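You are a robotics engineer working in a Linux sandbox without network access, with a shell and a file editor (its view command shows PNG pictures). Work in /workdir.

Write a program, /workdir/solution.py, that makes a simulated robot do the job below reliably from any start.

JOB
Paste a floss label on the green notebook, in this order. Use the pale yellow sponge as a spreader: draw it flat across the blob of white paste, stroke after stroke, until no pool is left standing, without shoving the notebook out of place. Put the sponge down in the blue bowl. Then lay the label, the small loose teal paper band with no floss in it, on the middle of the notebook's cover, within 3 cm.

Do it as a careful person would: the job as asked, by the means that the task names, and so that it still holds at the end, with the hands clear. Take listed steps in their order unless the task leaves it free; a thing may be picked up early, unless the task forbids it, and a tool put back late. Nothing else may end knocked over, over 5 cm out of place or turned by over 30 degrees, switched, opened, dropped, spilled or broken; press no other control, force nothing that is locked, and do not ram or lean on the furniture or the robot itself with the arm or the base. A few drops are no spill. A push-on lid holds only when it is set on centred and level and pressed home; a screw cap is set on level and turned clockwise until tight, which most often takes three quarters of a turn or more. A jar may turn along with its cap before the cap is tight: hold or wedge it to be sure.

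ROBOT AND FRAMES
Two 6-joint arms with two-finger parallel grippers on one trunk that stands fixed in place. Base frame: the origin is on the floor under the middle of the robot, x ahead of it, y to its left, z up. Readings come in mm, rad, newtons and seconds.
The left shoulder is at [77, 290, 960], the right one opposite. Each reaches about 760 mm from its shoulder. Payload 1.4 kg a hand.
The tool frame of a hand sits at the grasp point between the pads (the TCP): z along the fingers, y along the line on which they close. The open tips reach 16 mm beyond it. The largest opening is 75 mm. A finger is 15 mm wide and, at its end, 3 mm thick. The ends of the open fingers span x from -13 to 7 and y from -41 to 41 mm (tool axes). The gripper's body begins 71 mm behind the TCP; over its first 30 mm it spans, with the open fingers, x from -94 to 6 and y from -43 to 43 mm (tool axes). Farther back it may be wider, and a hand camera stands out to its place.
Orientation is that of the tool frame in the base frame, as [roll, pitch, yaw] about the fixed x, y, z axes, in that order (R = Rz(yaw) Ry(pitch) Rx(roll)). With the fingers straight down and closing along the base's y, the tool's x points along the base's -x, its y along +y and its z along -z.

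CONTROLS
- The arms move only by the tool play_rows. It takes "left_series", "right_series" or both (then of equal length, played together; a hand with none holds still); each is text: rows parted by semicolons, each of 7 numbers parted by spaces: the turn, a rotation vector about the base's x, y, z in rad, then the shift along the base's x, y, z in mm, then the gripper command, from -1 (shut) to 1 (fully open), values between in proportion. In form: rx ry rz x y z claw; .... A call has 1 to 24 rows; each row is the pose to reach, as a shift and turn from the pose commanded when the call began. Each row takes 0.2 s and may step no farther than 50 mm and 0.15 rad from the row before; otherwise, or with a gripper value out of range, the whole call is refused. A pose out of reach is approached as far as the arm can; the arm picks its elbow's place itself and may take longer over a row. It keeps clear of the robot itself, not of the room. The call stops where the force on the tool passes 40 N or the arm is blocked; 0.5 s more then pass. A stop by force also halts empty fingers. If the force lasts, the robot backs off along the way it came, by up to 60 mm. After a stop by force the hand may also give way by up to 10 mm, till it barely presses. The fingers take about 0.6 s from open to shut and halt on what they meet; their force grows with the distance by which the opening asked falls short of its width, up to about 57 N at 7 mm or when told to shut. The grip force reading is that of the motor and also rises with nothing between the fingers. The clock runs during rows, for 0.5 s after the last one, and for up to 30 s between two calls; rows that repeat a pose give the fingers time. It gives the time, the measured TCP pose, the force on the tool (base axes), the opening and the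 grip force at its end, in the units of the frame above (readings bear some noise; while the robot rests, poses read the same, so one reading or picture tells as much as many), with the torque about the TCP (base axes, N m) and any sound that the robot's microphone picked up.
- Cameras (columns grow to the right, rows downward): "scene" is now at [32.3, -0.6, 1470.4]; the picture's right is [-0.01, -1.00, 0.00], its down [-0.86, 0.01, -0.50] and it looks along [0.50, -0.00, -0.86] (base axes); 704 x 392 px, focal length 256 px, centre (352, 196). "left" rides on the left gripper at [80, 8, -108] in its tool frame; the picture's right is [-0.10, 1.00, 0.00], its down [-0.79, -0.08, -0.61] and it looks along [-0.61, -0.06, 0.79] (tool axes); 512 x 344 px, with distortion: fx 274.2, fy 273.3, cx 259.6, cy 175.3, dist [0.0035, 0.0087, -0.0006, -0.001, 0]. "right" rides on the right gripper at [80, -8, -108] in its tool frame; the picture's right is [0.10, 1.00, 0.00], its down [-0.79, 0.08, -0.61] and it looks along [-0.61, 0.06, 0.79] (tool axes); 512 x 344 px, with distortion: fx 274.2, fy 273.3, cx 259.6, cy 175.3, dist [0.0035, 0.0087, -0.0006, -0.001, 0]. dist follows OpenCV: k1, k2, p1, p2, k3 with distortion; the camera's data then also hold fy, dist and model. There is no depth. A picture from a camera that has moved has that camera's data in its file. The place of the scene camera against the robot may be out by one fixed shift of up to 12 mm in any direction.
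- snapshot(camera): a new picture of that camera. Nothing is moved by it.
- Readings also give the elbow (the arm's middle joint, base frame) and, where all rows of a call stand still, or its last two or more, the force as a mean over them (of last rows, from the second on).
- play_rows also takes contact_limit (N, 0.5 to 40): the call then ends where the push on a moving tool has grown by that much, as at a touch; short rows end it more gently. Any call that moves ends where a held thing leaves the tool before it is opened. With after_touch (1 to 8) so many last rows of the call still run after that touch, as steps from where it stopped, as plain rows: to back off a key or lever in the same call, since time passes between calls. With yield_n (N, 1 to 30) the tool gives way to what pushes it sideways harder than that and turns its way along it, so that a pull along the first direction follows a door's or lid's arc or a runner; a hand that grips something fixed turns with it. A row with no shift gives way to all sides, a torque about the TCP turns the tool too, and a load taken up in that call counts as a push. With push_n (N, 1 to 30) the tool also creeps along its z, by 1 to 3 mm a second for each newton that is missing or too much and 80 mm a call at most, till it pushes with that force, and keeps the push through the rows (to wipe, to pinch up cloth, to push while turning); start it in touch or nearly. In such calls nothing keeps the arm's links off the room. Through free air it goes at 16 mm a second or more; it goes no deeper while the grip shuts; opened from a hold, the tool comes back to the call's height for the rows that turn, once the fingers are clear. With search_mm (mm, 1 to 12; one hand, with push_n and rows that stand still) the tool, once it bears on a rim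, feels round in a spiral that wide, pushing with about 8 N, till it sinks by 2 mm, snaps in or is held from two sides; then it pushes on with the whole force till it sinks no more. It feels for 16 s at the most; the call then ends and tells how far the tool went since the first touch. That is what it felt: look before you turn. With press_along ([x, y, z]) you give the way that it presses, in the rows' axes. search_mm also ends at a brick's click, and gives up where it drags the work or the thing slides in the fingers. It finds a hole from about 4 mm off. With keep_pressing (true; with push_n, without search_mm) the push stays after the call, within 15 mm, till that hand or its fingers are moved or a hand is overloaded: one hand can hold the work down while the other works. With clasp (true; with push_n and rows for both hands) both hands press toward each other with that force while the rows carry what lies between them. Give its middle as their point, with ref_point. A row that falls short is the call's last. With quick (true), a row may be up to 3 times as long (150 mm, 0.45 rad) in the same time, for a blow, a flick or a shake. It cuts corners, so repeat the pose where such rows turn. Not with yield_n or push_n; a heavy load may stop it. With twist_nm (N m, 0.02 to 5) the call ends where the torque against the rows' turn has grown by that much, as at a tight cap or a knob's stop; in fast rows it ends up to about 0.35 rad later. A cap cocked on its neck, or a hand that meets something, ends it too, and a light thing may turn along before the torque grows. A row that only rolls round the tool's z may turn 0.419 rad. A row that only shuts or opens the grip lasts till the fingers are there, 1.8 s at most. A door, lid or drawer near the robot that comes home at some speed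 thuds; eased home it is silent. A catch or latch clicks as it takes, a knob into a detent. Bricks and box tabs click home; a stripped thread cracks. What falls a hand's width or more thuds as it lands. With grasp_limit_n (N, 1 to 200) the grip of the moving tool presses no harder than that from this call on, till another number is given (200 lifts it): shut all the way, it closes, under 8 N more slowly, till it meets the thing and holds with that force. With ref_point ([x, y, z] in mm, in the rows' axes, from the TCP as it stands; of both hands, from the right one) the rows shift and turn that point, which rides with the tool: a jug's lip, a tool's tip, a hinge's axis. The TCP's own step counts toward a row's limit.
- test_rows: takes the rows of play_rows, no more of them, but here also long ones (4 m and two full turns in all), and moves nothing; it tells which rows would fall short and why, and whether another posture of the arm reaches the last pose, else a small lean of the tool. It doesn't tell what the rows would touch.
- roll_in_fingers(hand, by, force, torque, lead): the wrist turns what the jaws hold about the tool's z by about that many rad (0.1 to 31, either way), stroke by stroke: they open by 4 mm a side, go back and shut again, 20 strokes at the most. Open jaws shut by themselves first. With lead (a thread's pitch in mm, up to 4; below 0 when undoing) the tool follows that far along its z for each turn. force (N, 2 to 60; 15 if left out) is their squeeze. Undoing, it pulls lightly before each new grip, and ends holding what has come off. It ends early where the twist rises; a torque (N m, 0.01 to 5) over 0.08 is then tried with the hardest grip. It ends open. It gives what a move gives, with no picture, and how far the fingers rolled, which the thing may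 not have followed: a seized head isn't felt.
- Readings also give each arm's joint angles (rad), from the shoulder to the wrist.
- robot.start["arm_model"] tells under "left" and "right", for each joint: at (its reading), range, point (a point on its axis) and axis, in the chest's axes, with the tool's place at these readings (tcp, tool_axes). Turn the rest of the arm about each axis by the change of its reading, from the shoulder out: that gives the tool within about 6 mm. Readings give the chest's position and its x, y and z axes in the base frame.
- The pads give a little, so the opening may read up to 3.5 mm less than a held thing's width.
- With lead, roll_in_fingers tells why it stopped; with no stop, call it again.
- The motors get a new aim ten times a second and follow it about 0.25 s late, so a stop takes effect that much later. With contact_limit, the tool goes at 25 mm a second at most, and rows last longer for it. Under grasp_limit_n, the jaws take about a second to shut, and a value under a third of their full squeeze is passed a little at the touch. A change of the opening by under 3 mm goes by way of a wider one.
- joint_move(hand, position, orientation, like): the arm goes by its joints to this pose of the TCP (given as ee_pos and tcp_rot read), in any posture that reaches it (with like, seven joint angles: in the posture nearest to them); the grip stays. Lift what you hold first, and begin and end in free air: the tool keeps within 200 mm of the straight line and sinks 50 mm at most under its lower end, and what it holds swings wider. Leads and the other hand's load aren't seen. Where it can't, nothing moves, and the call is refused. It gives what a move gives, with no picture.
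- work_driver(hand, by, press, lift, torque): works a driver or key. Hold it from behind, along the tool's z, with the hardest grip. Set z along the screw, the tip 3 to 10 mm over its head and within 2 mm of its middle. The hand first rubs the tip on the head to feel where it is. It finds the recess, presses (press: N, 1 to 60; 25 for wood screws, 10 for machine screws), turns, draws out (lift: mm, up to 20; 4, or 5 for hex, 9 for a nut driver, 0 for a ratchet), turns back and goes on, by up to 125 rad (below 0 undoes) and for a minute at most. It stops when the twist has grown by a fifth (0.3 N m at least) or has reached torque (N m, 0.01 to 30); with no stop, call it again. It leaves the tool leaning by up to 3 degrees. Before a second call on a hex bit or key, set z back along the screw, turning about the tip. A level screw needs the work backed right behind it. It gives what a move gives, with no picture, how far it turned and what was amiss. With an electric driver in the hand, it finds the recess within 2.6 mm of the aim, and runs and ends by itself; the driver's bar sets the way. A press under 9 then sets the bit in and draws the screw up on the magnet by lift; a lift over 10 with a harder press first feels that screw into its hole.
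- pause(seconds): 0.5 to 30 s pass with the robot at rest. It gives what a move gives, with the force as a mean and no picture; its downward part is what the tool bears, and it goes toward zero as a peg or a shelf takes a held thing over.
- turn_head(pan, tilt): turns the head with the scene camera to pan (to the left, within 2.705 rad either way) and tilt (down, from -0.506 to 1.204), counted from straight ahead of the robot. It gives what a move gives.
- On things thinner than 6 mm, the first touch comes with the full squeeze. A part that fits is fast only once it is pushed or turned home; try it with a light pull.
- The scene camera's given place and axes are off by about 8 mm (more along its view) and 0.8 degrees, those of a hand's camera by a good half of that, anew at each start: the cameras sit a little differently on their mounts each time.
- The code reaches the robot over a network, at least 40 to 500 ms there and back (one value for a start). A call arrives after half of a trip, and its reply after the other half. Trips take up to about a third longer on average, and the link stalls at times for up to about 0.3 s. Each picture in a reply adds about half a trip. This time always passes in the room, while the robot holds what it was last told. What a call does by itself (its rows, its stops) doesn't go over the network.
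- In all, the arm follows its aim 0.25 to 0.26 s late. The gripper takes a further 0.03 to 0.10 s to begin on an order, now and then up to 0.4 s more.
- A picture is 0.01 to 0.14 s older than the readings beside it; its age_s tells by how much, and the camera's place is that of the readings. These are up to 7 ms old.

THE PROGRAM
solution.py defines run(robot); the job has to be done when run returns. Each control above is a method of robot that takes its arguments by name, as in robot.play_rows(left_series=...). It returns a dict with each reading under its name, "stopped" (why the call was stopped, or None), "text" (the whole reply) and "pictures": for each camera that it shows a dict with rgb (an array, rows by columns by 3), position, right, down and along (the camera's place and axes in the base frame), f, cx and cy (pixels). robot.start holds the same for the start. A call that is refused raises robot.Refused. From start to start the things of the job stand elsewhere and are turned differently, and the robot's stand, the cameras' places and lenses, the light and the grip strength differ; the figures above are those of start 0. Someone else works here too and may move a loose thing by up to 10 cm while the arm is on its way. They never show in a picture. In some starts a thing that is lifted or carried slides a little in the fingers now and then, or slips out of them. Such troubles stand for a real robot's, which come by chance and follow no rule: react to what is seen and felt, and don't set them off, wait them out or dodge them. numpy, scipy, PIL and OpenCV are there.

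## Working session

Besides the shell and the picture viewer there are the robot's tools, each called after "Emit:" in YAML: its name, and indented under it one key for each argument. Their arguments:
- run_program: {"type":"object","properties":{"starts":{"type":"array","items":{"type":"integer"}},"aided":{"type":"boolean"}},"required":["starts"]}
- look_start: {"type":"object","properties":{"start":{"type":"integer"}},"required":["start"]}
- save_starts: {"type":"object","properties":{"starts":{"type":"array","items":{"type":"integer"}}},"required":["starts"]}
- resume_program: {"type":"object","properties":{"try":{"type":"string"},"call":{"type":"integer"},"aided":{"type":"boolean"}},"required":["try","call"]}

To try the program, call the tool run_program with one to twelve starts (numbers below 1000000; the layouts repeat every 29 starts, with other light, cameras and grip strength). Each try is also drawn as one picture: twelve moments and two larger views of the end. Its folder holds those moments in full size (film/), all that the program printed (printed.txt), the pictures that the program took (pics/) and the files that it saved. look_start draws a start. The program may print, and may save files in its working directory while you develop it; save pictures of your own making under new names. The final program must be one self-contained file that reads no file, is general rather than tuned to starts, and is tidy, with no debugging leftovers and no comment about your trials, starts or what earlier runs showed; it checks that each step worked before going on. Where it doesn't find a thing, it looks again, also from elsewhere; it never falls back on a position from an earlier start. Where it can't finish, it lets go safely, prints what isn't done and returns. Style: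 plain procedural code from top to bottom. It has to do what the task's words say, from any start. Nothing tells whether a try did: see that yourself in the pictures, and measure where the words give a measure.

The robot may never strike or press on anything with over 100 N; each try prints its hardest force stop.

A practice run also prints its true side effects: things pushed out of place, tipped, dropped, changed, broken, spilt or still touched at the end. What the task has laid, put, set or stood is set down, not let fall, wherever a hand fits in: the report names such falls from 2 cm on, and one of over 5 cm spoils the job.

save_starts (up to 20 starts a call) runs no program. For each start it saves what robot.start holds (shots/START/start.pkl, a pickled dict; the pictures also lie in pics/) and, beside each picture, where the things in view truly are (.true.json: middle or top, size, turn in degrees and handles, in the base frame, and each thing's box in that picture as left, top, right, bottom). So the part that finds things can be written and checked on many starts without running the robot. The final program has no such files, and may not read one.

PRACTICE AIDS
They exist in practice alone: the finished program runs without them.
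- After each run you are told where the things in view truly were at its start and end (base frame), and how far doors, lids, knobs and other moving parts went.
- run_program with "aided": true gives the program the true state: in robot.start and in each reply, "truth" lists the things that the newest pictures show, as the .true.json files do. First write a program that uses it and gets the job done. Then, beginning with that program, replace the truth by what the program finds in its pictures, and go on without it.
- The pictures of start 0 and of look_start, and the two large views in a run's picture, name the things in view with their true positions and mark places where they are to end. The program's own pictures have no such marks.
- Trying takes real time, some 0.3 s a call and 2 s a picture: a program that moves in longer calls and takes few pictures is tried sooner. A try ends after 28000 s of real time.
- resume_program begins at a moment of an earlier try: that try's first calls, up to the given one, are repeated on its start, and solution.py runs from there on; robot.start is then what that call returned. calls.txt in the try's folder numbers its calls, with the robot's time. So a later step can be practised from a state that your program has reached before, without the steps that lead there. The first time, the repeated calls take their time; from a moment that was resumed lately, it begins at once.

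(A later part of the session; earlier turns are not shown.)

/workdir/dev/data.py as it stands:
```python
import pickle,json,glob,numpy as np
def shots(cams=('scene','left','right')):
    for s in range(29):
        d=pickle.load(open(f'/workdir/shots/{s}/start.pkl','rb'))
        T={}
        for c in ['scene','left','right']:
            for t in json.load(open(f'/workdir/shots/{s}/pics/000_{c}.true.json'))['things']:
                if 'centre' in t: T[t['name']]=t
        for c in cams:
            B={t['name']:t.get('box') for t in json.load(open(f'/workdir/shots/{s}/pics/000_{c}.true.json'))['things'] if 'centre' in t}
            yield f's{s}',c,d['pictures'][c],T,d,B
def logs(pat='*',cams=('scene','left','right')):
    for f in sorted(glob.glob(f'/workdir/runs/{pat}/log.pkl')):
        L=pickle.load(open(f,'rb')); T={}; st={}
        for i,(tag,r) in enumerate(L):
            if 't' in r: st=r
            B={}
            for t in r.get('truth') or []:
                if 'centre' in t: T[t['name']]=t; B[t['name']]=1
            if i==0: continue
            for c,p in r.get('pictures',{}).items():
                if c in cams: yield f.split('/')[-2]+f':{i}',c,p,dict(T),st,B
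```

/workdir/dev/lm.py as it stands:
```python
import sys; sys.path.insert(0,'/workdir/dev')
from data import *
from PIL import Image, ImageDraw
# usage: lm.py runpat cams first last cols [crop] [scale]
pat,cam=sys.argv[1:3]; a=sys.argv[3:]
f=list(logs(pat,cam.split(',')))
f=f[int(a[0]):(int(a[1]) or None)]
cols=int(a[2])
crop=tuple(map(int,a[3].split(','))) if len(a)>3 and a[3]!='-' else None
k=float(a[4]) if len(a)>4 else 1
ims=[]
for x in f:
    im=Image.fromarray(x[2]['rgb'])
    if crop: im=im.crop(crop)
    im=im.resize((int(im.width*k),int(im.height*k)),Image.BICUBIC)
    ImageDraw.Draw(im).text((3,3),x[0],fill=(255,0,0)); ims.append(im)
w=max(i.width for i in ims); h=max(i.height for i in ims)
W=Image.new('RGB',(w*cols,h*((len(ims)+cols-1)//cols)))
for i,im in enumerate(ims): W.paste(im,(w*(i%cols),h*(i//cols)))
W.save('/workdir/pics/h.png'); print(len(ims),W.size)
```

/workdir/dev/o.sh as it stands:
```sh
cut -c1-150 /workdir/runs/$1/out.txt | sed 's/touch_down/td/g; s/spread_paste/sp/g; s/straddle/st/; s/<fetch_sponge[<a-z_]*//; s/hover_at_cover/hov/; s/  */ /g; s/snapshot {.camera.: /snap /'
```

```bash
cd /workdir; ls runs; ls runs/012_start7; sh dev/o.sh 012_start7 | sed -n 1,260p
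```

```text
002_start1
004_start0
004_start1
004_start4
005_start0
005_start1
005_start26
005_start8
005_start9
006_start1
007_start1
008_start1
009_start1
010_start0
010_start1
011_start1
012_start11
012_start14
012_start17
012_start2
012_start3
012_start5
012_start6
012_start7
013_start6
014_start6
015_start6
calls.txt
film
film.png
log.pkl
out.txt
pics
printed.txt
solution.py
 1 t4 l go<park<survey [247.9 480.1 992.2] [29. 0. 0.] Fz 3.5 g 74.9 0.1 
 2 t5 r go<park<survey [ 245.4 -478.8 995.1] [-28. -0. 0.] Fz -2.4 g 75.0 0.1 
 3 turn_head {'pan': 0.0, 'tilt': 1.0} survey<sp
 4 snap 'scene'} look<survey<sp
 find notebook [454.8 68.9 760.3 90.5 0.1 -1. ] m [0.99] true [440.0, 50.0, 766.0] 0.0
 find sponge [ 428.6 -118.4 760.9 89.7 0.3 -0. ] m [0.98] true [414.0, -132.0, 774.0] None
 find bowl [ 483.5 -378.3 761. 3.5 -0.1 -0.1] m [0.99] true [467.0, -386.0, 788.0] 32.0
 grip_attitude [89.7 20.1]
 5 t13 r go<st<pick_up [ 427.1 -163.4 866.1] [ 89. -19. 0.] Fz -1.0 g 75.0 0.0 
 6 snap 'right'} look<st<pick_up
 locate_camera [[0.4, -1.8, -2.5]]
 find sponge [ 416.8 -125.1 768.8 84.1 1.2 -0.6] m [0.98, 0.05] true [414.0, -132.0, 774.0] None
 grip_attitude [84.1 20.1]
 7 t14 r go<st<pick_up [ 418.6 -144.3 827.1] [ 85. -21. -1.] Fz 1.7 g 75.0 0.0 
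 8 t15 r go<st<pick_up [ 415.2 -146.7 823.4] [ 84. -20. 0.] Fz 0.9 g 75.0 0.1 
 9 snap 'right'} look<st<pick_up
 find sponge [ 413.2 -128.5 768.8 264.5 1.3 0.1] m [0.92, 0.09] true [414.0, -132.0, 774.0] None
 10 t17 r go<td<st [ 411.1 -137.3 783.7] [ 84. -20. 0.] Fz 1.8 g 75.0 0.1 
 11 t18 r nudge<td<st<pick_up [ 410.7 -134.7 777.1] [ 84. -20. 0.] Fz 2.0 g 75.0 0.1 
 12 t19 r nudge<td<st<pick_up [ 409.5 -134. 771.5] [ 84. -20. 1.] Fz 1.0 g 75.0 0.0 
 13 t20 r nudge<td<st<pick_up [ 409.9 -133.5 765.9] [ 84. -20. 1.] Fz 2.3 g 75.0 0.0 
 14 t21 r nudge<td<st<pick_up [ 410.5 -132.6 763.1] [ 84. -20. 1.] Fz 4.1 g 74.9 0.0 
 15 t22 r nudge<td<st<pick_up [ 410.7 -132.7 762.9] [ 83. -19. 1.] Fz 5.8 g 74.8 0.0 
 16 snap 'right'} look<st<pick_up
 find sponge [ 410.9 -130.6 763.8 84.5 1.7 -0.3] m [0.94, 0.01] true [414.0, -132.0, 774.0] None
 17 t24 r nudge<pick_up [ 413.4 -132.1 765.1] [ 84. -20. 1.] Fz 1.8 g 74.9 0.0 
 18 t25 r nudge<pick_up [ 413.2 -131.8 766.2] [ 84. -20. 1.] Fz -1.0 g 74.9 0.0 
 19 t26 r nudge<pick_up [ 411.5 -133.2 766.5] [ 83. -19. 1.] Fz -2.0 g 74.9 0.0 
 20 t28 r nudge<pick_up [ 411. -132.7 767.5] [ 83. -19. 2.] Fz -2.9 g 74.9 0.1 
 21 t29 r nudge<pick_up [ 410. -133.2 771. ] [ 83. -19. 2.] Fz -2.1 g 74.9 0.1 
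 22 t32 r set_gap<pick_up [ 411.9 -132.9 774.3] [ 83. -19. 1.] Fz -0.7 g 38.0 3.1 
 23 t33 r set_gap<pick_up [ 411.9 -132.9 774.4] [ 83. -19. 1.] Fz 0.3 g 38.0 3.8 
 24 t34 r go<rise<pick_up [ 413.4 -132.6 813.2] [ 84. -19. -0.] Fz -1.0 g 38.0 3.3 
 25 t37 r go<hov<sp [504.6 18.2 827.2] [ 36. -20. -0.] Fz -1.5 g 38.0 3.0 
 26 t38 r go<hov<sp [504.9 19.2 824.4] [ 36. -20. -0.] Fz 1.3 g 38.0 3.6 
 27 snap 'right'} look<hov<sp
 find notebook [440.8 66.2 768.2 86.9 1.1 -1.2] m [1.0] true [440.0, 50.0, 766.0] 0.0
 28 t39 r go<hov<sp [486. 12.5 813.6] [ 36. -17. -0.] Fz 0.5 g 38.0 3.1 
 29 t40 r go<hov<sp [487.3 14. 823.6] [ 36. -19. 0.] Fz -1.0 g 38.0 2.9 
 30 snap 'right'} look<hov<sp
 find notebook [438.3 64.7 770.1 86.8 1.2 -1.3] m [0.99] true [440.0, 50.0, 766.0] 0.0
 find_pool [439.2 60.4 782. ]
 find sponge [489.7 15.7 813.2 38. 0.9 -3.1] m [0.95, 0.03] true [496.0, 9.0, 821.0] None
 sponge_offset [ 3. -0.1 -10.4]
 31 t42 r go<td<sp [462.9 22.8 810. ] [ 39. -20. 0.] Fz -0.3 g 38.0 3.2 
 32 t43 r nudge<td<sp [464.7 24.3 809.5] [ 39. -20. 0.] Fz -0.3 g 38.0 3.3 
 33 t44 r nudge<td<sp [466.7 26.1 809.3] [ 39. -21. 0.] Fz -0.5 g 38.0 3.2 
 34 t46 r nudge<td<sp [468.3 28.1 808.3] [ 39. -22. 0.] Fz 1.6 g 38.0 3.2 
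 35 t46 r nudge<td<sp [466. 26. 800.7] [ 39. -21. 0.] Fz 1.5 g 38.0 2.5 
 36 t48 r nudge<td<sp [466.9 26.5 798.8] [ 39. -22. 0.] Fz 2.6 g 38.0 2.9 
 37 t49 r nudge<td<sp [466.1 25.7 793.6] [ 39. -22. 0.] Fz 1.1 g 38.0 2.9 
 38 t50 r nudge<td<sp [466.8 26.3 789.9] [ 39. -22. 0.] Fz 2.2 g 38.0 3.2 
 39 t51 r nudge<td<sp [467.9 26.7 787.6] [ 39. -22. 0.] Fz 2.8 g 38.0 2.7 
 40 t52 r nudge<td<sp [467.8 27.8 784.9] [ 39. -23. 0.] Fz 3.3 g 38.0 3.7 
 41 t53 r nudge<td<sp [469.2 27.1 782.2] [ 39. -23. 0.] Fz 5.1 g 38.1 3.9 
 42 t54 r nudge<td<sp [469.4 28.2 781. ] [ 39. -23. 0.] Fz 6.6 g 38.1 4.2 
 43 t55 r nudge<td<sp [469.8 28.5 780.3] [ 39. -24. 0.] Fz 8.7 g 38.6 3.7 
 44 snap 'right'} look<sp
 find notebook [431.1 59.9 767.4 88.7 1.8 0.1] m [0.95] true [440.0, 50.0, 766.0] 0.0
 45 t58 r stroke<sp [425.1 81.1 779.9] [ 48. -25. -4.] Fz 4.5 g 33.9 5.5 
 46 t59 r stroke<sp [410.9 95.1 780. ] [ 51. -25. -4.] Fz 4.8 g 33.9 5.0 
 47 t62 r stroke<sp [444.1 63.2 779.4] [ 41. -25. 4.] Fz 4.6 g 34.0 4.8 
 48 t63 r stroke<sp [473.7 27.9 780.6] [ 37. -25. 4.] Fz 3.8 g 34.0 4.8 
 49 t66 r stroke<sp [442.6 65.3 779.9] [ 46. -25. -4.] Fz 5.6 g 33.5 4.7 
 50 t67 r stroke<sp [405.6 99.6 780.3] [ 51. -25. -4.] Fz 4.7 g 33.6 4.2 
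 51 t70 r stroke<sp [442.2 64.2 779. ] [ 41. -26. 5.] Fz 4.2 g 33.7 5.1 
 52 t72 r stroke<sp [476.5 23.6 779.6] [ 36. -25. 4.] Fz 5.2 g 33.7 4.9 
 53 t73 r go<rise<sp [473.9 -0. 784.9] [ 35. -21. -2.] Fz -1.0 g 33.6 4.8 
 54 t74 r go<rise<sp [475.5 14.9 810.1] [ 36. -23. -2.] Fz -2.6 g 33.6 4.2 
 55 t75 r go<rise<sp [477.9 23.9 820.6] [ 36. -26. -0.] Fz -0.8 g 33.6 4.3 
 56 t76 r go<hov<sp [480.5 13.6 838.5] [ 36. -21. 1.] Fz -0.9 g 33.6 3.9 
 57 t77 r go<hov<sp [478.3 9.4 823.6] [ 37. -19. 0.] Fz -1.2 g 33.6 4.2 
 58 snap 'right'} look<hov<sp
 find notebook [420. 82.1 771.8 87.2 1.7 -0.9] m [1.0] true [420.0, 74.0, 766.0] 0.0
 59 t78 r go<hov<sp [473. 33.7 831.8] [ 39. -19. -0.] Fz -1.6 g 33.6 4.4 
 60 snap 'right'} look<hov<sp
 find notebook [417.7 87.9 771.6 86.8 0.7 -1.1] m [1.0] true [420.0, 74.0, 766.0] 0.0
 find_pool None
 61 t80 r go<rise<stow_sponge [472.8 33.8 853.2] [ 39. -19. -0.] Fz -2.4 g 33.6 3.9 
 62 t83 r go<stow_sponge [ 495.3 -300.1 844.5] [ 0. -18. -0.] Fz -0.7 g 33.6 3.9 
 63 t84 r go<stow_sponge [ 497.7 -299.4 853.2] [ -0. -19. 0.] Fz -0.5 g 33.6 4.7 
 64 snap 'right'} look<stow_sponge
 find bowl [ 472.5 -383. 755.2 -1. 1. -1.8] m [0.99] true [467.0, -386.0, 788.0] 32.0
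 65 t86 r go<stow_sponge [ 472.5 -383.7 854. ] [-11. -19. 0.] Fz -0.2 g 33.6 3.7 
 66 snap 'right'} look<stow_sponge
 find bowl [ 472.7 -388.2 761.4 96. 1.4 -2. ] m [0.97] true [467.0, -386.0, 788.0] 32.0
 find sponge [ 475.2 -385.9 843. 170.2 0.2 -0.1] m [0.93, 0.02, 0.01] true [476.0, -382.0, 853.0] None
 sponge_offset [ 3.1 -1.6 -11. ]
 67 t89 r go<td<set_down [ 468.9 -384.1 803.3] [-12. -20. -0.] Fz 1.9 g 33.6 3.8 
 68 t90 r go<td<set_down [ 465. -384.3 793.9] [-12. -19. -0.] Fz 1.0 g 33.6 4.2 
 69 t91 r nudge<td<set_down<stow_sponge [ 464.2 -383.8 787.9] [-12. -19. -0.] Fz 1.3 g 33.6 4.3 
 70 t92 r nudge<td<set_down<stow_sponge [ 465.6 -384.1 781.4] [-12. -19. -0.] Fz 1.4 g 33.6 3.9 
 71 t93 r nudge<td<set_down<stow_sponge [ 467.7 -385. 778.4] [-12. -19. -0.] Fz 2.5 g 33.6 4.2 
 72 t94 r nudge<td<set_down<stow_sponge [ 468.5 -385.6 776. ] [-12. -19. -0.] Fz 1.7 g 33.6 4.1 
 73 t95 r nudge<td<set_down<stow_sponge [ 469.4 -385.6 772.8] [-12. -18. -0.] Fz 5.0 g 33.7 4.8 
 74 t96 r nudge<td<set_down<stow_sponge [ 470.3 -386.1 770.9] [-12. -19. -0.] Fz 7.4 g 33.7 5.1 
 75 t97 r nudge<td<set_down<stow_sponge [ 471. -386.7 769.5] [-12. -19. -0.] Fz 7.7 g 34.0 5.1 
 76 t98 r nudge<set_down<stow_sponge [ 471.7 -386.6 770.9] [-12. -19. -0.] Fz 4.4 g 33.7 5.3 
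 77 t99 r set_gap<set_down<stow_sponge [ 471.3 -387.1 769.5] [-12. -18. -0.] Fz 3.3 g 61.8 0.2 
 78 t101 r go<rise<set_down [ 470.2 -386.6 821.4] [-12. -18. -0.] Fz -2.6 g 61.8 0.1 
 79 t102 r go<rise<set_down [ 471.2 -387.1 832. ] [-12. -18. -0.] Fz -2.1 g 61.8 0.0 
 80 t102 r go<rise<park [ 471.3 -387. 854.8] [-12. -19. 0.] Fz -3.5 g 61.8 0.0 
 81 t106 r go<park<survey [ 246.7 -481. 997.3] [-29. 0. 1.] Fz -3.6 g 61.8 0.0 
 82 turn_head {'pan': 0.0, 'tilt': 1.0} survey<sponge_in_bowl<stow_sponge
 83 snap 'scene'} look<survey<sponge_in_bowl<stow_sponge
 find notebook [434.1 93.1 760.9 91. 0.1 -0.5] m [1.0] true [420.0, 74.0, 766.0] 0.0
 find sponge [ 497. -382.4 759.4 170.6 -0.1 0. ] m [0.94] true [472.0, -384.0, 779.0] None
 find bowl [ 483.9 -379.1 760.7 14.3 -0. 0.2] m [0.86] true [467.0, -386.0, 788.0] 32.0
 84 turn_head {'pan': 0.0, 'tilt': 1.0} survey<label_on_middle<lay_label
 85 snap 'scene'} look<survey<label_on_middle<lay_label
 find notebook [434.3 93.2 760.9 91. -0. -0.6] m [1.0] true [420.0, 74.0, 766.0] 0.0
 find label [415. 226.3 759.7 46. -0.1 0. ] m [0.76] true [402.0, 203.0, 763.0] 17.0
 grip_attitude [46. 17.2]
 86 t113 l go<st<pick_up [389.4 201.8 870.7] [ 46. -17. -0.] Fz 1.7 g 44.1 0.1 
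 87 snap 'left'} look<st<pick_up<lay_label
 locate_camera [[-0.3, 0.2, 2.0]]
 find label [408.2 202.9 757.5 34.9 -0.2 0.2] m [0.95] true [402.0, 203.0, 763.0] 17.0
 grip_attitude [34.9 17.2]
 88 t115 l go<st<pick_up [400.2 195.9 793. ] [ 36. -18. -0.] Fz 2.2 g 44.1 0.1 
 89 snap 'left'} look<st<pick_up<lay_label
 find label [405.7 200.2 759.2 35.8 0.1 -0.5] m [0.93] true [402.0, 203.0, 763.0] 17.0
 90 t117 l go<td<st [399.2 195.2 774.2] [ 35. -17. 0.] Fz 2.4 g 44.1 0.0 
 91 t118 l nudge<td<st<pick_up [399.8 196.5 773.4] [ 34. -17. 0.] Fz 5.3 g 44.1 0.1 
 92 t119 l nudge<td<st<pick_up [400.2 197. 772.6] [ 34. -17. 0.] Fz 9.0 g 43.7 0.0 
 93 t120 l nudge<td<st<pick_up [400.4 197.2 772.3] [ 34. -16. 0.] Fz 11.3 g 43.7 0.0 
 94 t121 l nudge<td<st<pick_up [400.8 197.4 772. ] [ 33. -16. 0.] Fz 14.3 g 43.4 0.1 
 95 t122 l nudge<td<st<pick_up [400.9 197.3 771.5] [ 33. -16. 0.] Fz 19.6 g 43.4 0.1 
 96 snap 'left'} look<st<pick_up<lay_label
 find label [394.4 195.2 770.1 35.8 -1.1 0.8] m [0.93] true [402.0, 203.0, 763.0] 17.0
 97 t124 l go<rise<st [401. 198.4 774. ] [ 34. -16. 0.] Fz 0.1 g 44.0 0.1 
 98 t125 l go<rise<st [400.2 199.8 795.5] [ 34. -16. 1.] Fz -2.5 g 44.0 0.1 
 grip_attitude [35.8 17.2]
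 99 t126 l go<st<pick_up [390.3 185.8 807.1] [ 36. -18. -1.] Fz -0.8 g 44.0 0.0 
100 t126 l go<st<pick_up [382.5 187.9 802.9] [ 36. -17. 0.] Fz 0.8 g 44.0 0.0 
101 snap 'left'} look<st<pick_up<lay_label
 find label [398.6 195.6 769.5 35.7 -0.8 0.7] m [0.94] true [402.0, 203.0, 763.0] 17.0
102 t128 l go<td<st [392.1 188.1 790.9] [ 36. -18. -1.] Fz 1.5 g 44.0 0.0 
103 t129 l nudge<td<st<pick_up [394.7 191.9 786.7] [ 36. -18. -1.] Fz 3.1 g 44.0 0.2 
104 t130 l nudge<td<st<pick_up [395.7 191.8 782.1] [ 36. -18. -1.] Fz 1.5 g 44.0 0.1 
105 t131 l nudge<td<st<pick_up [396. 193.4 776.9] [ 36. -18. -1.] Fz 0.5 g 44.0 0.0 
106 t132 l nudge<td<st<pick_up [396.3 193.4 773.4] [ 36. -18. -1.] Fz 3.2 g 44.0 0.1 
107 t133 l nudge<td<st<pick_up [396.3 193.3 773. ] [ 36. -18. -1.] Fz 6.8 g 44.0 0.0 
108 t134 l nudge<td<st<pick_up [396.6 193.3 772.6] [ 36. -18. -1.] Fz 10.4 g 43.8 0.1 
109 snap 'left'} look<st<pick_up<lay_label
 find label [393.2 193.7 771.3 35.9 -0.9 0.8] m [0.93] true [402.0, 203.0, 763.0] 17.0
110 t136 l nudge<pick_up<lay_label [396.6 193.6 773.2] [ 36. -18. -1.] Fz 5.7 g 43.8 0.1 
111 t140 l set_gap<pick_up<lay_label [395.4 193.9 769.3] [ 36. -18. -1.] Fz 0.8 g 0.0 11.9 
112 t141 l set_gap<pick_up<lay_label [395.4 193.9 769.3] [ 36. -18. -1.] Fz 1.7 g 0.0 11.9 
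113 t142 l set_gap<pick_up<lay_label [394.6 195.3 769.2] [ 36. -18. -0.] Fz 1.2 g 44.0 0.0 
114 t144 l go<rise<park [390. 196.3 847.6] [ 36. -17. 1.] Fz -2.5 g 44.0 0.0 
115 t145 l go<rise<park [393.5 195.9 854.5] [ 36. -18. 0.] Fz -2.4 g 44.0 0.2 
116 t148 l go<park<withdraw [249.7 478.6 995.8] [29. 0. -1.] Fz -0.7 g 44.0 0.1 
117 turn_head {'pan': 0.0, 'tilt': 1.0} survey<label_on_middle<lay_label
118 snap 'scene'} look<survey<label_on_middle<lay_label
 find notebook [436.8 90.4 760.8 90.2 -0.5 -0.8] m [0.99] true [422.0, 71.0, 766.0] 0.0
 find label [415. 226.3 759.7 46. -0.1 0. ] m [0.76] true [402.0, 203.0, 763.0] 17.0
 grip_attitude [46. 17.2]
119 t154 l go<st<pick_up [393.5 201.5 871.5] [ 46. -18. -1.] Fz 1.2 g 44.0 0.2 
120 snap 'left'} look<st<pick_up<lay_label
 locate_camera [[-0.3, 0.2, 2.0], [0.1, 0.2, 2.1]]
 find label [407.6 202.6 758.1 35.7 -0. 0. ] m [0.94] true [402.0, 203.0, 763.0] 17.0
 grip_attitude [35.7 17.2]
121 t156 l go<st<pick_up [398.1 196.9 794.9] [ 36. -18. 0.] Fz 1.0 g 44.0 0.1 
122 snap 'left'} look<st<pick_up<lay_label
 find label [404.9 200.1 758.9 215.7 0.1 -0.5] m [0.93] true [402.0, 203.0, 763.0] 17.0
123 t157 l go<td<st [396.2 194.9 773.2] [ 36. -17. 0.] Fz 2.1 g 44.0 0.1 
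124 t158 l nudge<td<st<pick_up [394.8 196.8 765.4] [ 35. -17. 1.] Fz 1.5 g 44.0 0.1 
125 t160 l nudge<td<st<pick_up [397.8 197.5 761.8] [ 35. -17. 1.] Fz 2.5 g 44.0 0.2 
126 t160 l nudge<td<st<pick_up [399. 197.7 760.9] [ 35. -17. 1.] Fz 5.6 g 43.9 0.0 
127 t162 l nudge<td<st<pick_up [399.2 197.8 760.6] [ 34. -16. 1.] Fz 9.4 g 43.9 0.1 
128 snap 'left'} look<st<pick_up<lay_label
 find label [403. 199.9 760.4 215.4 0.2 -0.9] m [0.92] true [402.0, 203.0, 763.0] 17.0
129 t163 l nudge<pick_up<lay_label [399.4 197.9 761.3] [ 34. -16. 1.] Fz 1.0 g 44.0 0.0 
130 t167 l set_gap<pick_up<lay_label [407. 195.2 760.7] [ 35. -17. 0.] Fz 0.9 g 11.7 9.2 
131 t168 l set_gap<pick_up<lay_label [407.1 195.5 760.9] [ 35. -17. 0.] Fz 0.1 g 11.7 9.1 
132 t169 l go<rise<pick_up [401.4 196.8 796.3] [ 35. -16. 1.] Fz -2.3 g 11.7 9.2 
133 t170 l go<rise<pick_up [406.8 196.1 803. ] [ 35. -17. 0.] Fz -1.6 g 11.7 9.9 
134 t172 l go<hov<lay_label [431.7 136.2 811.7] [ -2. -17. -0.] Fz -0.7 g 0.0 30.7 stopped in row 8 (left hand): the held thing left 
135 t173 l go<rise<park [430.9 137.6 850.4] [ -2. -17. -0.] Fz -2.2 g 0.0 30.8 
136 t177 l go<park<withdraw [246.9 479.2 995.8] [29. 0. -0.] Fz -2.6 g 0.0 31.0 
137 turn_head {'pan': 0.0, 'tilt': 1.0} survey<label_on_middle<lay_label
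138 snap 'scene'} look<survey<label_on_middle<lay_label
 find notebook [437.7 89.9 759.7 90. -0.5 -1.3] m [0.98] true [422.0, 71.0, 766.0] 0.0
 find label [448.3 191.1 760.1 186.5 0. -0. ] m [0.89] true [427.0, 165.0, 776.0] 26.0
 find label [441.6 188. 771.7 186.5 0. -0. ] m [0.89] true [427.0, 165.0, 776.0] 26.0
 grip_attitude [366.5 17.2]
139 t183 l go<st<pick_up [405.1 184.5 886.2] [ 6. -18. -0.] Fz 0.8 g 43.9 0.0 
140 snap 'left'} look<st<pick_up<lay_label
 locate_camera [[-0.3, 0.2, 2.0], [0.1, 0.2, 2.1], [-0.1, 0.8, 2.4]]
 find label [432.2 162.9 772.9 6.2 -0.1 -0.2] m [0.95] true [427.0, 165.0, 776.0] 26.0
 grip_attitude [ 6.2 17.2]
141 t185 l go<st<pick_up [418.3 163.3 805.5] [ 6. -17. 0.] Fz 1.9 g 43.9 0.2 
142 snap 'left'} look<st<pick_up<lay_label
 find label [428.7 159.9 774.8 5.2 -0.1 -0.7] m [0.95] true [427.0, 165.0, 776.0] 26.0
143 t186 l go<td<st [422.7 158.8 791.1] [ 6. -17. -0.] Fz 0.9 g 43.9 0.1 
144 t187 l nudge<td<st<pick_up [424. 158. 786.3] [ 6. -17. -0.] Fz 1.6 g 43.9 0.0 
145 t188 l nudge<td<st<pick_up [425.4 157.2 781.7] [ 6. -18. -0.] Fz 2.0 g 43.9 0.1 
146 t190 l nudge<td<st<pick_up [426.5 157.8 777.3] [ 7. -18. -0.] Fz 2.9 g 43.9 0.1 
147 t190 l nudge<td<st<pick_up [426.4 158.4 773.8] [ 7. -18. -0.] Fz 2.1 g 43.9 0.0 
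148 t192 l nudge<td<st<pick_up [426.5 158.3 773.4] [ 7. -18. -0.] Fz 6.7 g 43.7 0.2 
149 t193 l nudge<td<st<pick_up [426.7 157.9 773.1] [ 6. -18. -0.] Fz 9.4 g 43.7 0.1 
150 snap 'left'} look<st<pick_up<lay_label
 find label [428.4 160.7 773.3 6. 0.4 -1.8] m [0.95] true [427.0, 165.0, 776.0] 26.0
151 t194 l nudge<pick_up<lay_label [426.8 158.4 773.6] [ 6. -18. -0.] Fz 4.1 g 44.0 0.1 
152 t198 l set_gap<pick_up<lay_label [429.2 160.6 774. ] [ 6. -18. 0.] Fz 4.4 g 11.8 7.4 
153 t199 l set_gap<pick_up<lay_label [429.2 160.6 774. ] [ 6. -18. 0.] Fz 4.1 g 11.8 7.2 
154 t200 l go<rise<pick_up [419.7 163.9 802.8] [ 6. -17. 1.] Fz -2.5 g 11.8 7.2 
155 t201 l go<rise<pick_up [429.1 159.4 816.6] [ 6. -18. -0.] Fz -1.2 g 11.8 7.7 
156 t203 l go<hov<lay_label [442.5 92. 815.6] [-28. -19. -0.] Fz 0.4 g 11.8 6.8 
157 t204 l go<hov<lay_label [438.8 87.4 809.2] [-29. -18. -0.] Fz 2.7 g 11.8 7.2 
158 snap 'left'} look<hov<lay_label
 find notebook [426.5 58.2 759.3 89. 0.4 -1.2] m [0.98] true [422.0, 67.0, 766.0] 0.0
159 t206 l go<hov<lay_label [423.8 59.4 803.4] [-33. -17. -0.] Fz 0.8 g 11.8 7.0 
160 snap 'left'} look<hov<lay_label
 find notebook [425.8 57. 760.5 89.1 0.6 -1.4] m [0.97] true [422.0, 67.0, 766.0] 0.0
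161 t207 l go<td<set_down [421.2 59.3 789.3] [-34. -18. -0.] Fz 2.0 g 11.8 7.2 
162 t208 l nudge<td<set_down<lay_label [420.8 59.1 784. ] [-34. -18. -0.] Fz 1.1 g 11.8 7.3 
163 t209 l nudge<td<set_down<lay_label [421.7 58.8 778.4] [-34. -18. -0.] Fz 1.3 g 11.8 8.0 
164 t210 l nudge<td<set_down<lay_label [422.3 58. 776. ] [-34. -18. -0.] Fz 1.7 g 11.8 7.1 
165 t211 l nudge<td<set_down<lay_label [422.7 58.8 775.2] [-34. -18. -0.] Fz 5.8 g 11.8 6.6 
166 t212 l nudge<set_down<lay_label [422.1 59.1 776.3] [-34. -18. -0.] Fz -0.4 g 11.8 7.6 
167 t214 l set_gap<set_down<lay_label [421.6 57.7 776.3] [-33. -17. -0.] Fz 0.0 g 30.0 0.1 
168 t215 l go<rise<set_down [419.7 61.2 806.2] [-34. -17. 0.] Fz -2.5 g 30.0 0.0 
169 t216 l go<rise<set_down [421.8 59.7 815.1] [-34. -17. 0.] Fz -1.6 g 30.0 0.1 
170 t217 l go<rise<park [423.1 59.3 855.2] [-34. -18. 0.] Fz -1.4 g 30.0 0.2 
171 t222 l go<park<survey [247.8 474.6 999.3] [29. -0. -1.] Fz -0.5 g 30.0 0.0 
172 turn_head {'pan': 0.0, 'tilt': 1.0} survey<label_on_middle<lay_label
173 snap 'scene'} look<survey<label_on_middle<lay_label
 find notebook [437.5 86. 760.3 90.3 0.2 -1.2] m [0.99] true [422.0, 67.0, 766.0] 0.0
 find label [443.2 87.8 759.9 151.7 0. 0. ] m [0.88] true [421.0, 67.0, 776.0] -14.0
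 find label [436.1 86.3 772.3 151.6 0. 0. ] m [0.88] true [421.0, 67.0, 776.0] -14.0
```

```bash
cd /workdir; python - <<'E'
import pickle,numpy as np
d=pickle.load(open('shots/0/start.pkl','rb'))
import pprint
pprint.pprint(d['arm_model']['right'])
print(d.keys())
print(open('shots/0/pics/000_scene.true.json').read()[:3000])
E
```

```text
{'at': [-0.63321, 0.08098, 0.0, 1.62996, 1.42332, 1.58371, -0.63024],
 'axis': [[0.0, 0.0, 1.0],
          [0.5918, 0.8061, 0.0],
          [0.0, 0.0, 0.0],
          [0.5918, 0.8061, 0.0],
          [0.5918, 0.8061, 0.0],
          [-0.8061, 0.5917, -0.0074],
          [-0.0017, -0.0148, -0.9999]],
 'point': [[60.0, -300.0, -40.9],
           [76.1, -311.8, 0.0],
           [76.1, -311.8, 0.0],
           [93.3, -324.4, 263.1],
           [295.7, -473.0, 288.3],
           [327.9, -496.7, 214.6],
           [296.0, -473.8, 179.0]],
 'range': [[-2.58309, 3.01942],
           [-1.53589, 2.05949],
           [0.0, 0.0],
           [0.03491, 3.05433],
           [-1.53589, 1.53589],
           [0.03491, 3.10669],
           [-2.05949, 2.05949]],
 'slides': [False, False, False, False, False, False, False],
 'tcp': [251.8, -475.6, 48.1],
 'tool_axes': [[-1.0, 0.003, 0.0016],
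               [0.003, 0.9999, -0.0148],
               [-0.0017, -0.0148, -0.9999]]}
dict_keys(['stopped', 'text', 't', 'left_ee_pos', 'left_tcp_rot', 'left_wrist_force', 'left_ft_torque', 'left_finger_gap', 'left_gripper_force', 'left_joint angles', 'left_elbow', 'right_ee_pos', 'right_tcp_rot', 'right_wrist_force', 'right_ft_torque', 'right_finger_gap', 'right_gripper_force', 'right_joint angles', 'right_elbow', 'chest position', 'chest axes', 'head pan, tilt', 'pictures', 'arm_model'])
{"time_s": 0.0, "things": [{"name": "dabbing sponge", "centre": [485.0, -141.0, 774.0], "corners": [[525.0, -153.0, 770.0], [511.0, -108.0, 779.0], [444.0, -130.0, 778.0], [458.0, -174.0, 769.0]], "top_z": 788.0, "box": [378, 170, 402, 197]}, {"name": "water bowl", "top": [563.0, -369.0, 765.0], "size": [73.0, 73.0], "yaw": 86.0}, {"name": "pattern notebook", "centre": [540.0, 50.0, 766.0], "size": [155.0, 210.0, 13.0], "yaw": 0.0, "tilt": 0, "foot_top_z": [760.0, 773.0], "box": [298, 151, 364, 190]}, {"name": "water bowl", "centre": [563.0, -369.0, 788.0], "size": [156.0, 152.0, 56.0], "yaw": 86.0, "tilt": 0, "foot_top_z": [760.0, 816.0], "box": [435, 139, 484, 179]}]}
```

```bash
cd /workdir; cat > dev/t11.py <<'E'
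import sys,glob,pickle; sys.path.insert(0,'dev')
import numpy as np
np.set_printoptions(suppress=True,linewidth=200,precision=1)
for f in sorted(glob.glob(f'runs/{sys.argv[1]}/log.pkl')):
    L=pickle.load(open(f,'rb')); last=None; o=[]; li=0
    for i,(tag,r) in enumerate(L):
        t=[x for x in r.get('truth') or [] if x['name']=='pattern notebook' and 'centre' in x]
        if not t: continue
        p=np.r_[t[0]['centre'][:2],t[0]['yaw']]
        if last is None: o.append(f'{p}')
        elif np.abs(p-last).max()>1.5: o.append(f'[{li}-{i} {tag[:14]}] {p-last}')
        last=p; li=i
    fz=[r['right_wrist_force'] for tag,r in L if tag.startswith('stroke')]
    print(f.split('/')[1],' '.join(o),'| Fz',[x[2] for x in fz][:8])
E
python dev/t11.py '01[02]*'; python - <<'E'
import pickle
L=pickle.load(open('/workdir/runs/012_start7/log.pkl','rb'))
for i in range(40,56):
    tag,r=L[i]
    print(i,tag,r.get('right_wrist_force'),r.get('right_ft_torque'),[ (x['centre']) for x in r.get('truth') or [] if 'centre' in x], list(r.get('pictures',{})))
print(L[45][1]['text'])
E
```

```text
010_start0 [540.  50.   0.] | Fz [3.4, 3.5, 1.8, 2.9]
010_start1 [497.  63. -97.] | Fz [3.5, 2.4, 2.1, 2.7]
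012_start11 [440.  50.   0.] | Fz [6.1, 6.3, 4.9, 4.8, 4.3, 5.6, 6.7, 4.7]
012_start14 [540.   0.   0.] | Fz [1.8, 1.5, 2.2, 1.7, 2.2, 0.9, 0.8, 1.3]
012_start17 [540.  50.   0.] | Fz []
012_start2 [540.  50.   0.] | Fz [4.2, 4.2, 3.1, 4.0, 4.9, 3.9, 2.5, 4.0]
012_start3 [481.  -8. 175.] | Fz [5.5, 5.5, 3.8, 5.2, 3.9, 5.5, 4.9, 3.7]
012_start5 [471.   3. 172.] | Fz [4.3, 3.7, 4.9, 3.8, 5.0, 4.2, 3.9, 2.9]
012_start6 [540.  45.   2.] [113-114 go<rise<stradd] [-3.  1.  0.] [116-117 go<straddle<pi] [ 6. -3.  0.] [118-119 go<straddle<pi] [ 13. -11.  -1.] | Fz [3.9, 1.7, 2.6, 3.2, 2.6, 2.6, 1.4, 3.0]
012_start7 [440.  50.   0.] [44-45 stroke<spread_] [-13.  16.   1.] [46-47 stroke<spread_] [ 12. -13.  -1.] [48-49 stroke<spread_] [-13.  14.   0.] [49-50 stroke<spread_] [-19.  18.   2.] [50-51 stroke<spread_] [ 12. -11.  -2.] [112-113 set_gap<pick_u] [ 1. -3.  0.] [151-152 set_gap<pick_u] [ 0. -4.  0.] | Fz [4.5, 4.8, 4.6, 3.8, 5.6, 4.7, 4.2, 5.2]
40 nudge<touch_down<spread_paste [5.0, 4.1, 3.3] [-0.07, 0.11, 0.01] [[477.0, 22.0, 787.0], [406.0, 193.0, 763.0], [440.0, 50.0, 766.0], [640.0, -148.0, 765.0], [714.0, 251.0, 767.0], [686.0, 284.0, 764.0], [615.0, -320.0, 824.0], [800.0, -150.0, 763.0], [805.0, -205.0, 763.0], [467.0, -386.0, 788.0], [730.0, -305.0, 780.0], [806.0, 259.0, 768.0], [820.0, 272.0, 768.0], [879.0, -34.0, 769.0], [715.0, -350.0, 780.0]] []
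41 nudge<touch_down<spread_paste [5.3, 3.5, 5.1] [-0.08, 0.11, -0.07] [[477.0, 23.0, 786.0], [406.0, 193.0, 763.0], [440.0, 50.0, 766.0], [640.0, -148.0, 765.0], [714.0, 251.0, 767.0], [686.0, 284.0, 764.0], [615.0, -320.0, 824.0], [800.0, -150.0, 763.0], [805.0, -205.0, 763.0], [467.0, -386.0, 788.0], [730.0, -305.0, 780.0], [806.0, 259.0, 768.0], [820.0, 272.0, 768.0], [879.0, -34.0, 769.0], [715.0, -350.0, 780.0]] []
42 nudge<touch_down<spread_paste [4.2, 3.4, 6.6] [-0.08, 0.11, -0.01] [[478.0, 23.0, 786.0], [406.0, 193.0, 763.0], [440.0, 50.0, 766.0], [640.0, -148.0, 765.0], [714.0, 251.0, 767.0], [686.0, 284.0, 764.0], [615.0, -320.0, 824.0], [800.0, -150.0, 763.0], [805.0, -205.0, 763.0], [467.0, -386.0, 788.0], [730.0, -305.0, 780.0], [806.0, 259.0, 768.0], [820.0, 272.0, 768.0], [879.0, -34.0, 769.0], [715.0, -350.0, 780.0]] []
43 nudge<touch_down<spread_paste [4.0, 2.1, 8.7] [-0.13, 0.14, -0.05] [[478.0, 23.0, 786.0], [406.0, 193.0, 763.0], [440.0, 50.0, 766.0], [640.0, -148.0, 765.0], [714.0, 251.0, 767.0], [686.0, 284.0, 764.0], [615.0, -320.0, 824.0], [800.0, -150.0, 763.0], [805.0, -205.0, 763.0], [467.0, -386.0, 788.0], [806.0, 259.0, 768.0], [730.0, -305.0, 780.0], [820.0, 272.0, 768.0], [879.0, -34.0, 769.0], [715.0, -350.0, 780.0]] []
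44 look<spread_paste None None [[478.0, 24.0, 786.0], [406.0, 193.0, 763.0], [440.0, 50.0, 766.0], [640.0, -148.0, 765.0], [714.0, 251.0, 767.0], [686.0, 284.0, 764.0], [615.0, -320.0, 824.0], [800.0, -150.0, 763.0], [805.0, -205.0, 763.0], [467.0, -386.0, 788.0], [806.0, 259.0, 768.0], [730.0, -305.0, 780.0], [820.0, 272.0, 768.0], [879.0, -34.0, 769.0], [715.0, -350.0, 780.0]] ['right']
45 stroke<spread_paste [0.8, -3.8, 4.5] [-0.07, 0.01, -0.03] [[439.0, 72.0, 786.0], [406.0, 193.0, 763.0], [427.0, 66.0, 766.0], [640.0, -148.0, 765.0], [714.0, 251.0, 767.0], [686.0, 284.0, 764.0], [806.0, 259.0, 768.0], [800.0, -150.0, 763.0], [615.0, -320.0, 824.0], [820.0, 272.0, 768.0]] []
46 stroke<spread_paste [-0.6, -6.0, 4.8] [-0.04, -0.01, 0.02] [[426.0, 86.0, 786.0], [406.0, 193.0, 763.0], [427.0, 66.0, 766.0], [640.0, -148.0, 765.0], [686.0, 284.0, 764.0], [714.0, 251.0, 767.0], [806.0, 259.0, 768.0], [820.0, 272.0, 768.0], [800.0, -150.0, 763.0], [615.0, -320.0, 824.0]] []
47 stroke<spread_paste [1.0, 5.7, 4.6] [-0.06, 0.06, 0.03] [[451.0, 62.0, 786.0], [406.0, 193.0, 763.0], [439.0, 53.0, 766.0], [640.0, -148.0, 765.0], [714.0, 251.0, 767.0], [686.0, 284.0, 764.0], [800.0, -150.0, 763.0], [615.0, -320.0, 824.0], [806.0, 259.0, 768.0], [820.0, 272.0, 768.0], [467.0, -386.0, 788.0], [805.0, -205.0, 763.0]] []
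48 stroke<spread_paste [-0.4, 3.0, 3.8] [0.05, 0.05, 0.01] [[480.0, 28.0, 786.0], [406.0, 193.0, 763.0], [440.0, 53.0, 766.0], [640.0, -148.0, 765.0], [714.0, 251.0, 767.0], [686.0, 284.0, 764.0], [800.0, -150.0, 763.0], [615.0, -320.0, 824.0], [805.0, -205.0, 763.0], [467.0, -386.0, 788.0], [806.0, 259.0, 768.0], [730.0, -305.0, 780.0], [820.0, 272.0, 768.0], [879.0, -34.0, 769.0], [715.0, -350.0, 780.0]] []
49 stroke<spread_paste [4.1, -1.3, 5.6] [-0.03, -0.02, 0.05] [[456.0, 56.0, 786.0], [406.0, 193.0, 763.0], [427.0, 67.0, 766.0], [640.0, -148.0, 765.0], [714.0, 251.0, 767.0], [686.0, 284.0, 764.0], [800.0, -150.0, 763.0], [615.0, -320.0, 824.0], [806.0, 259.0, 768.0], [820.0, 272.0, 768.0], [467.0, -386.0, 788.0], [805.0, -205.0, 763.0]] []
50 stroke<spread_paste [3.7, 1.0, 4.7] [-0.09, 0.04, -0.05] [[420.0, 91.0, 786.0], [402.0, 203.0, 763.0], [408.0, 85.0, 766.0], [640.0, -148.0, 765.0], [686.0, 284.0, 764.0], [714.0, 251.0, 767.0], [806.0, 259.0, 768.0], [820.0, 272.0, 768.0]] []
51 stroke<spread_paste [-0.7, 4.6, 4.2] [0.0, 0.03, 0.02] [[448.0, 64.0, 786.0], [402.0, 203.0, 763.0], [420.0, 74.0, 766.0], [640.0, -148.0, 765.0], [714.0, 251.0, 767.0], [686.0, 284.0, 764.0], [800.0, -150.0, 763.0], [615.0, -320.0, 824.0], [806.0, 259.0, 768.0], [820.0, 272.0, 768.0], [467.0, -386.0, 788.0], [805.0, -205.0, 763.0]] []
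52 stroke<spread_paste [-1.0, 2.3, 5.2] [0.03, 0.12, 0.1] [[482.0, 24.0, 786.0], [402.0, 203.0, 763.0], [420.0, 74.0, 766.0], [640.0, -148.0, 765.0], [714.0, 251.0, 767.0], [686.0, 284.0, 764.0], [800.0, -150.0, 763.0], [615.0, -320.0, 824.0], [805.0, -205.0, 763.0], [467.0, -386.0, 788.0], [730.0, -305.0, 780.0], [806.0, 259.0, 768.0], [820.0, 272.0, 768.0], [879.0, -34.0, 769.0], [715.0, -350.0, 780.0]] []
53 go<rise<spread_paste [0.5, 0.9, -1.0] [0.07, 0.0, 0.06] [[481.0, -2.0, 787.0], [402.0, 203.0, 763.0], [420.0, 74.0, 766.0], [640.0, -148.0, 765.0], [615.0, -320.0, 824.0], [714.0, 251.0, 767.0], [800.0, -150.0, 763.0], [686.0, 284.0, 764.0], [467.0, -386.0, 788.0], [805.0, -205.0, 763.0], [730.0, -305.0, 780.0], [715.0, -350.0, 780.0], [806.0, 259.0, 768.0], [879.0, -34.0, 769.0], [820.0, 272.0, 768.0]] []
54 go<rise<spread_paste [2.2, 2.1, -2.6] [0.05, -0.05, 0.05] [[484.0, 9.0, 808.0], [402.0, 203.0, 763.0], [420.0, 74.0, 766.0], [640.0, -148.0, 765.0], [714.0, 251.0, 767.0], [686.0, 284.0, 764.0], [615.0, -320.0, 824.0], [800.0, -150.0, 763.0], [805.0, -205.0, 763.0], [467.0, -386.0, 788.0], [730.0, -305.0, 780.0], [806.0, 259.0, 768.0], [879.0, -34.0, 769.0], [715.0, -350.0, 780.0], [820.0, 272.0, 768.0]] []
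55 go<rise<spread_paste [5.0, 4.0, -0.8] [-0.06, 0.04, 0.03] [[487.0, 18.0, 818.0], [402.0, 203.0, 763.0], [420.0, 74.0, 766.0], [640.0, -148.0, 765.0], [714.0, 251.0, 767.0], [686.0, 284.0, 764.0], [615.0, -320.0, 824.0], [800.0, -150.0, 763.0], [805.0, -205.0, 763.0], [467.0, -386.0, 788.0], [730.0, -305.0, 780.0], [806.0, 259.0, 768.0], [879.0, -34.0, 769.0], [820.0, 272.0, 768.0], [715.0, -350.0, 780.0]] []
t: 58.0
left_ee_pos: [251.5, 482.4, 1008.5]
left_tcp_rot: [3.138, -0.003, -2.639]
left_wrist_force: [1.5, 0.4, 0.4]
left_ft_torque: [0.0, 0.04, -0.03]
left_finger_gap: 74.9
left_gripper_force: 0.1
left_joint angles: [-0.723, 0.141, 0.0, 1.562, 1.442, 1.576, -0.22]
left_elbow: [103.1, 337.4, 1217.8]
right_ee_pos: [423.5, 81.0, 796.9]
right_tcp_rot: [-3.073, 0.428, -2.299]
right_wrist_force: [0.8, -3.8, 4.5]
right_ft_torque: [-0.07, 0.01, -0.03]
right_finger_gap: 33.9
right_gripper_force: 5.5
right_joint angles: [0.829, 0.918, 0.0, 1.243, 0.552, 1.632, -0.012]
right_elbow: [214.6, -130.3, 1124.2]
right joints allow a turn about the tool's z of: [2.094, -2.094]
chest position: [-0.0, -0.1, 960.0]
chest axes: [[1.0, 0.0, 0.0], [0.0, 1.0, 0.0001], [0.0, -0.0001, 1.0]]
head pan, tilt: [0.002, 1.0]
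```

```bash
cd /workdir; cat runs/012_start7/printed.txt; tail -5 runs/012_start7/calls.txt; ls runs/012_start7/film
```

```text
Trying to lay the label on the cover: the fingers did not close on the label
Trying to lay the label on the cover: the label slipped out of the fingers
Done: the label lies 1 mm from the middle of the cover.
169 215.8 s play_rows
170 216.9 s play_rows
171 221.6 s play_rows
172 222.7 s turn_head
173 223.0 s snapshot
00_0s.png
01_13s.png
02_38s.png
03_54s.png
04_72s.png
05_95s.png
06_107s.png
07_129s.png
08_150s.png
09_177s.png
10_210s.png
11_223s.png
```

```bash
cd /workdir; grep -n "push_n\|contact_limit\|pause" dev/*.py | cut -c1-220; wc -l dev/*.py; cat dev/kin.py | head -40
```

```text
dev/e3.py:24:    r=rel(robot,h,[(0,0,-2*i) for i in range(1,24)],contact_limit=5,tag='touch')
dev/e4.py:6:    note(robot.pause(seconds=.5))
dev/e4.py:13:    rel(robot,h,[(0,0,-2*i) for i in range(1,24)],contact_limit=3,tag='touch'); tr(robot)
    1 dev/am1.py
   22 dev/data.py
   20 dev/e1.py
   25 dev/e2.py
   44 dev/e3.py
   27 dev/e4.py
   33 dev/e5.py
   21 dev/kin.py
   42 dev/lib0.py
   88 dev/lib1.py
   20 dev/lm.py
  633 dev/main.py
   19 dev/mont.py
   19 dev/t1.py
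   16 dev/t10.py
   14 dev/t11.py
   27 dev/t2.py
   22 dev/t3.py
   30 dev/t4.py
   16 dev/t5.py
   34 dev/t6.py
   25 dev/t7.py
   22 dev/t8.py
   22 dev/t9.py
  121 dev/v1.py
   88 dev/vis0.py
   44 dev/wrap.py
 1495 total
import numpy as np, pickle
from scipy.spatial.transform import Rotation as Rot
from scipy.optimize import least_squares
def rv(v): return Rot.from_rotvec(v).as_matrix()
def fk(m,q):
    R=np.eye(3); t=np.zeros(3)
    for a,p,d in zip(m['axis'],m['point'],np.array(q)-m['at']):
        a=np.array(a); p=np.array(p)
        if np.linalg.norm(a)<.5: continue
        Q=rv(a/np.linalg.norm(a)*d)
        t=t+R@(p-Q@p); R=R@Q
    return R@m['tcp']+t+[0,0,960], R@np.array(m['tool_axes']).T
def ik(m,p,R,q0=None,margin=0.):
    idx=[0,1,3,4,5,6]; rg=np.array(m['range'])[idx]
    q=np.array(m['at'] if q0 is None else q0,float)
    def f(x):
        q[idx]=x; a,B=fk(m,q); return np.r_[a-p,300*Rot.from_matrix(B@R.T).as_rotvec()]
    lo=rg[:,0]+margin; hi=rg[:,1]-margin
    s=least_squares(f,np.clip(q[idx],lo+1e-3,hi-1e-3),bounds=(lo,hi))
    q[idx]=s.x
    return q,np.linalg.norm(s.fun)
```

```bash
cd /workdir; python dev/lm.py 012_start7 right 3 8 3 - 1
```

```text
5 (1536, 688)
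```

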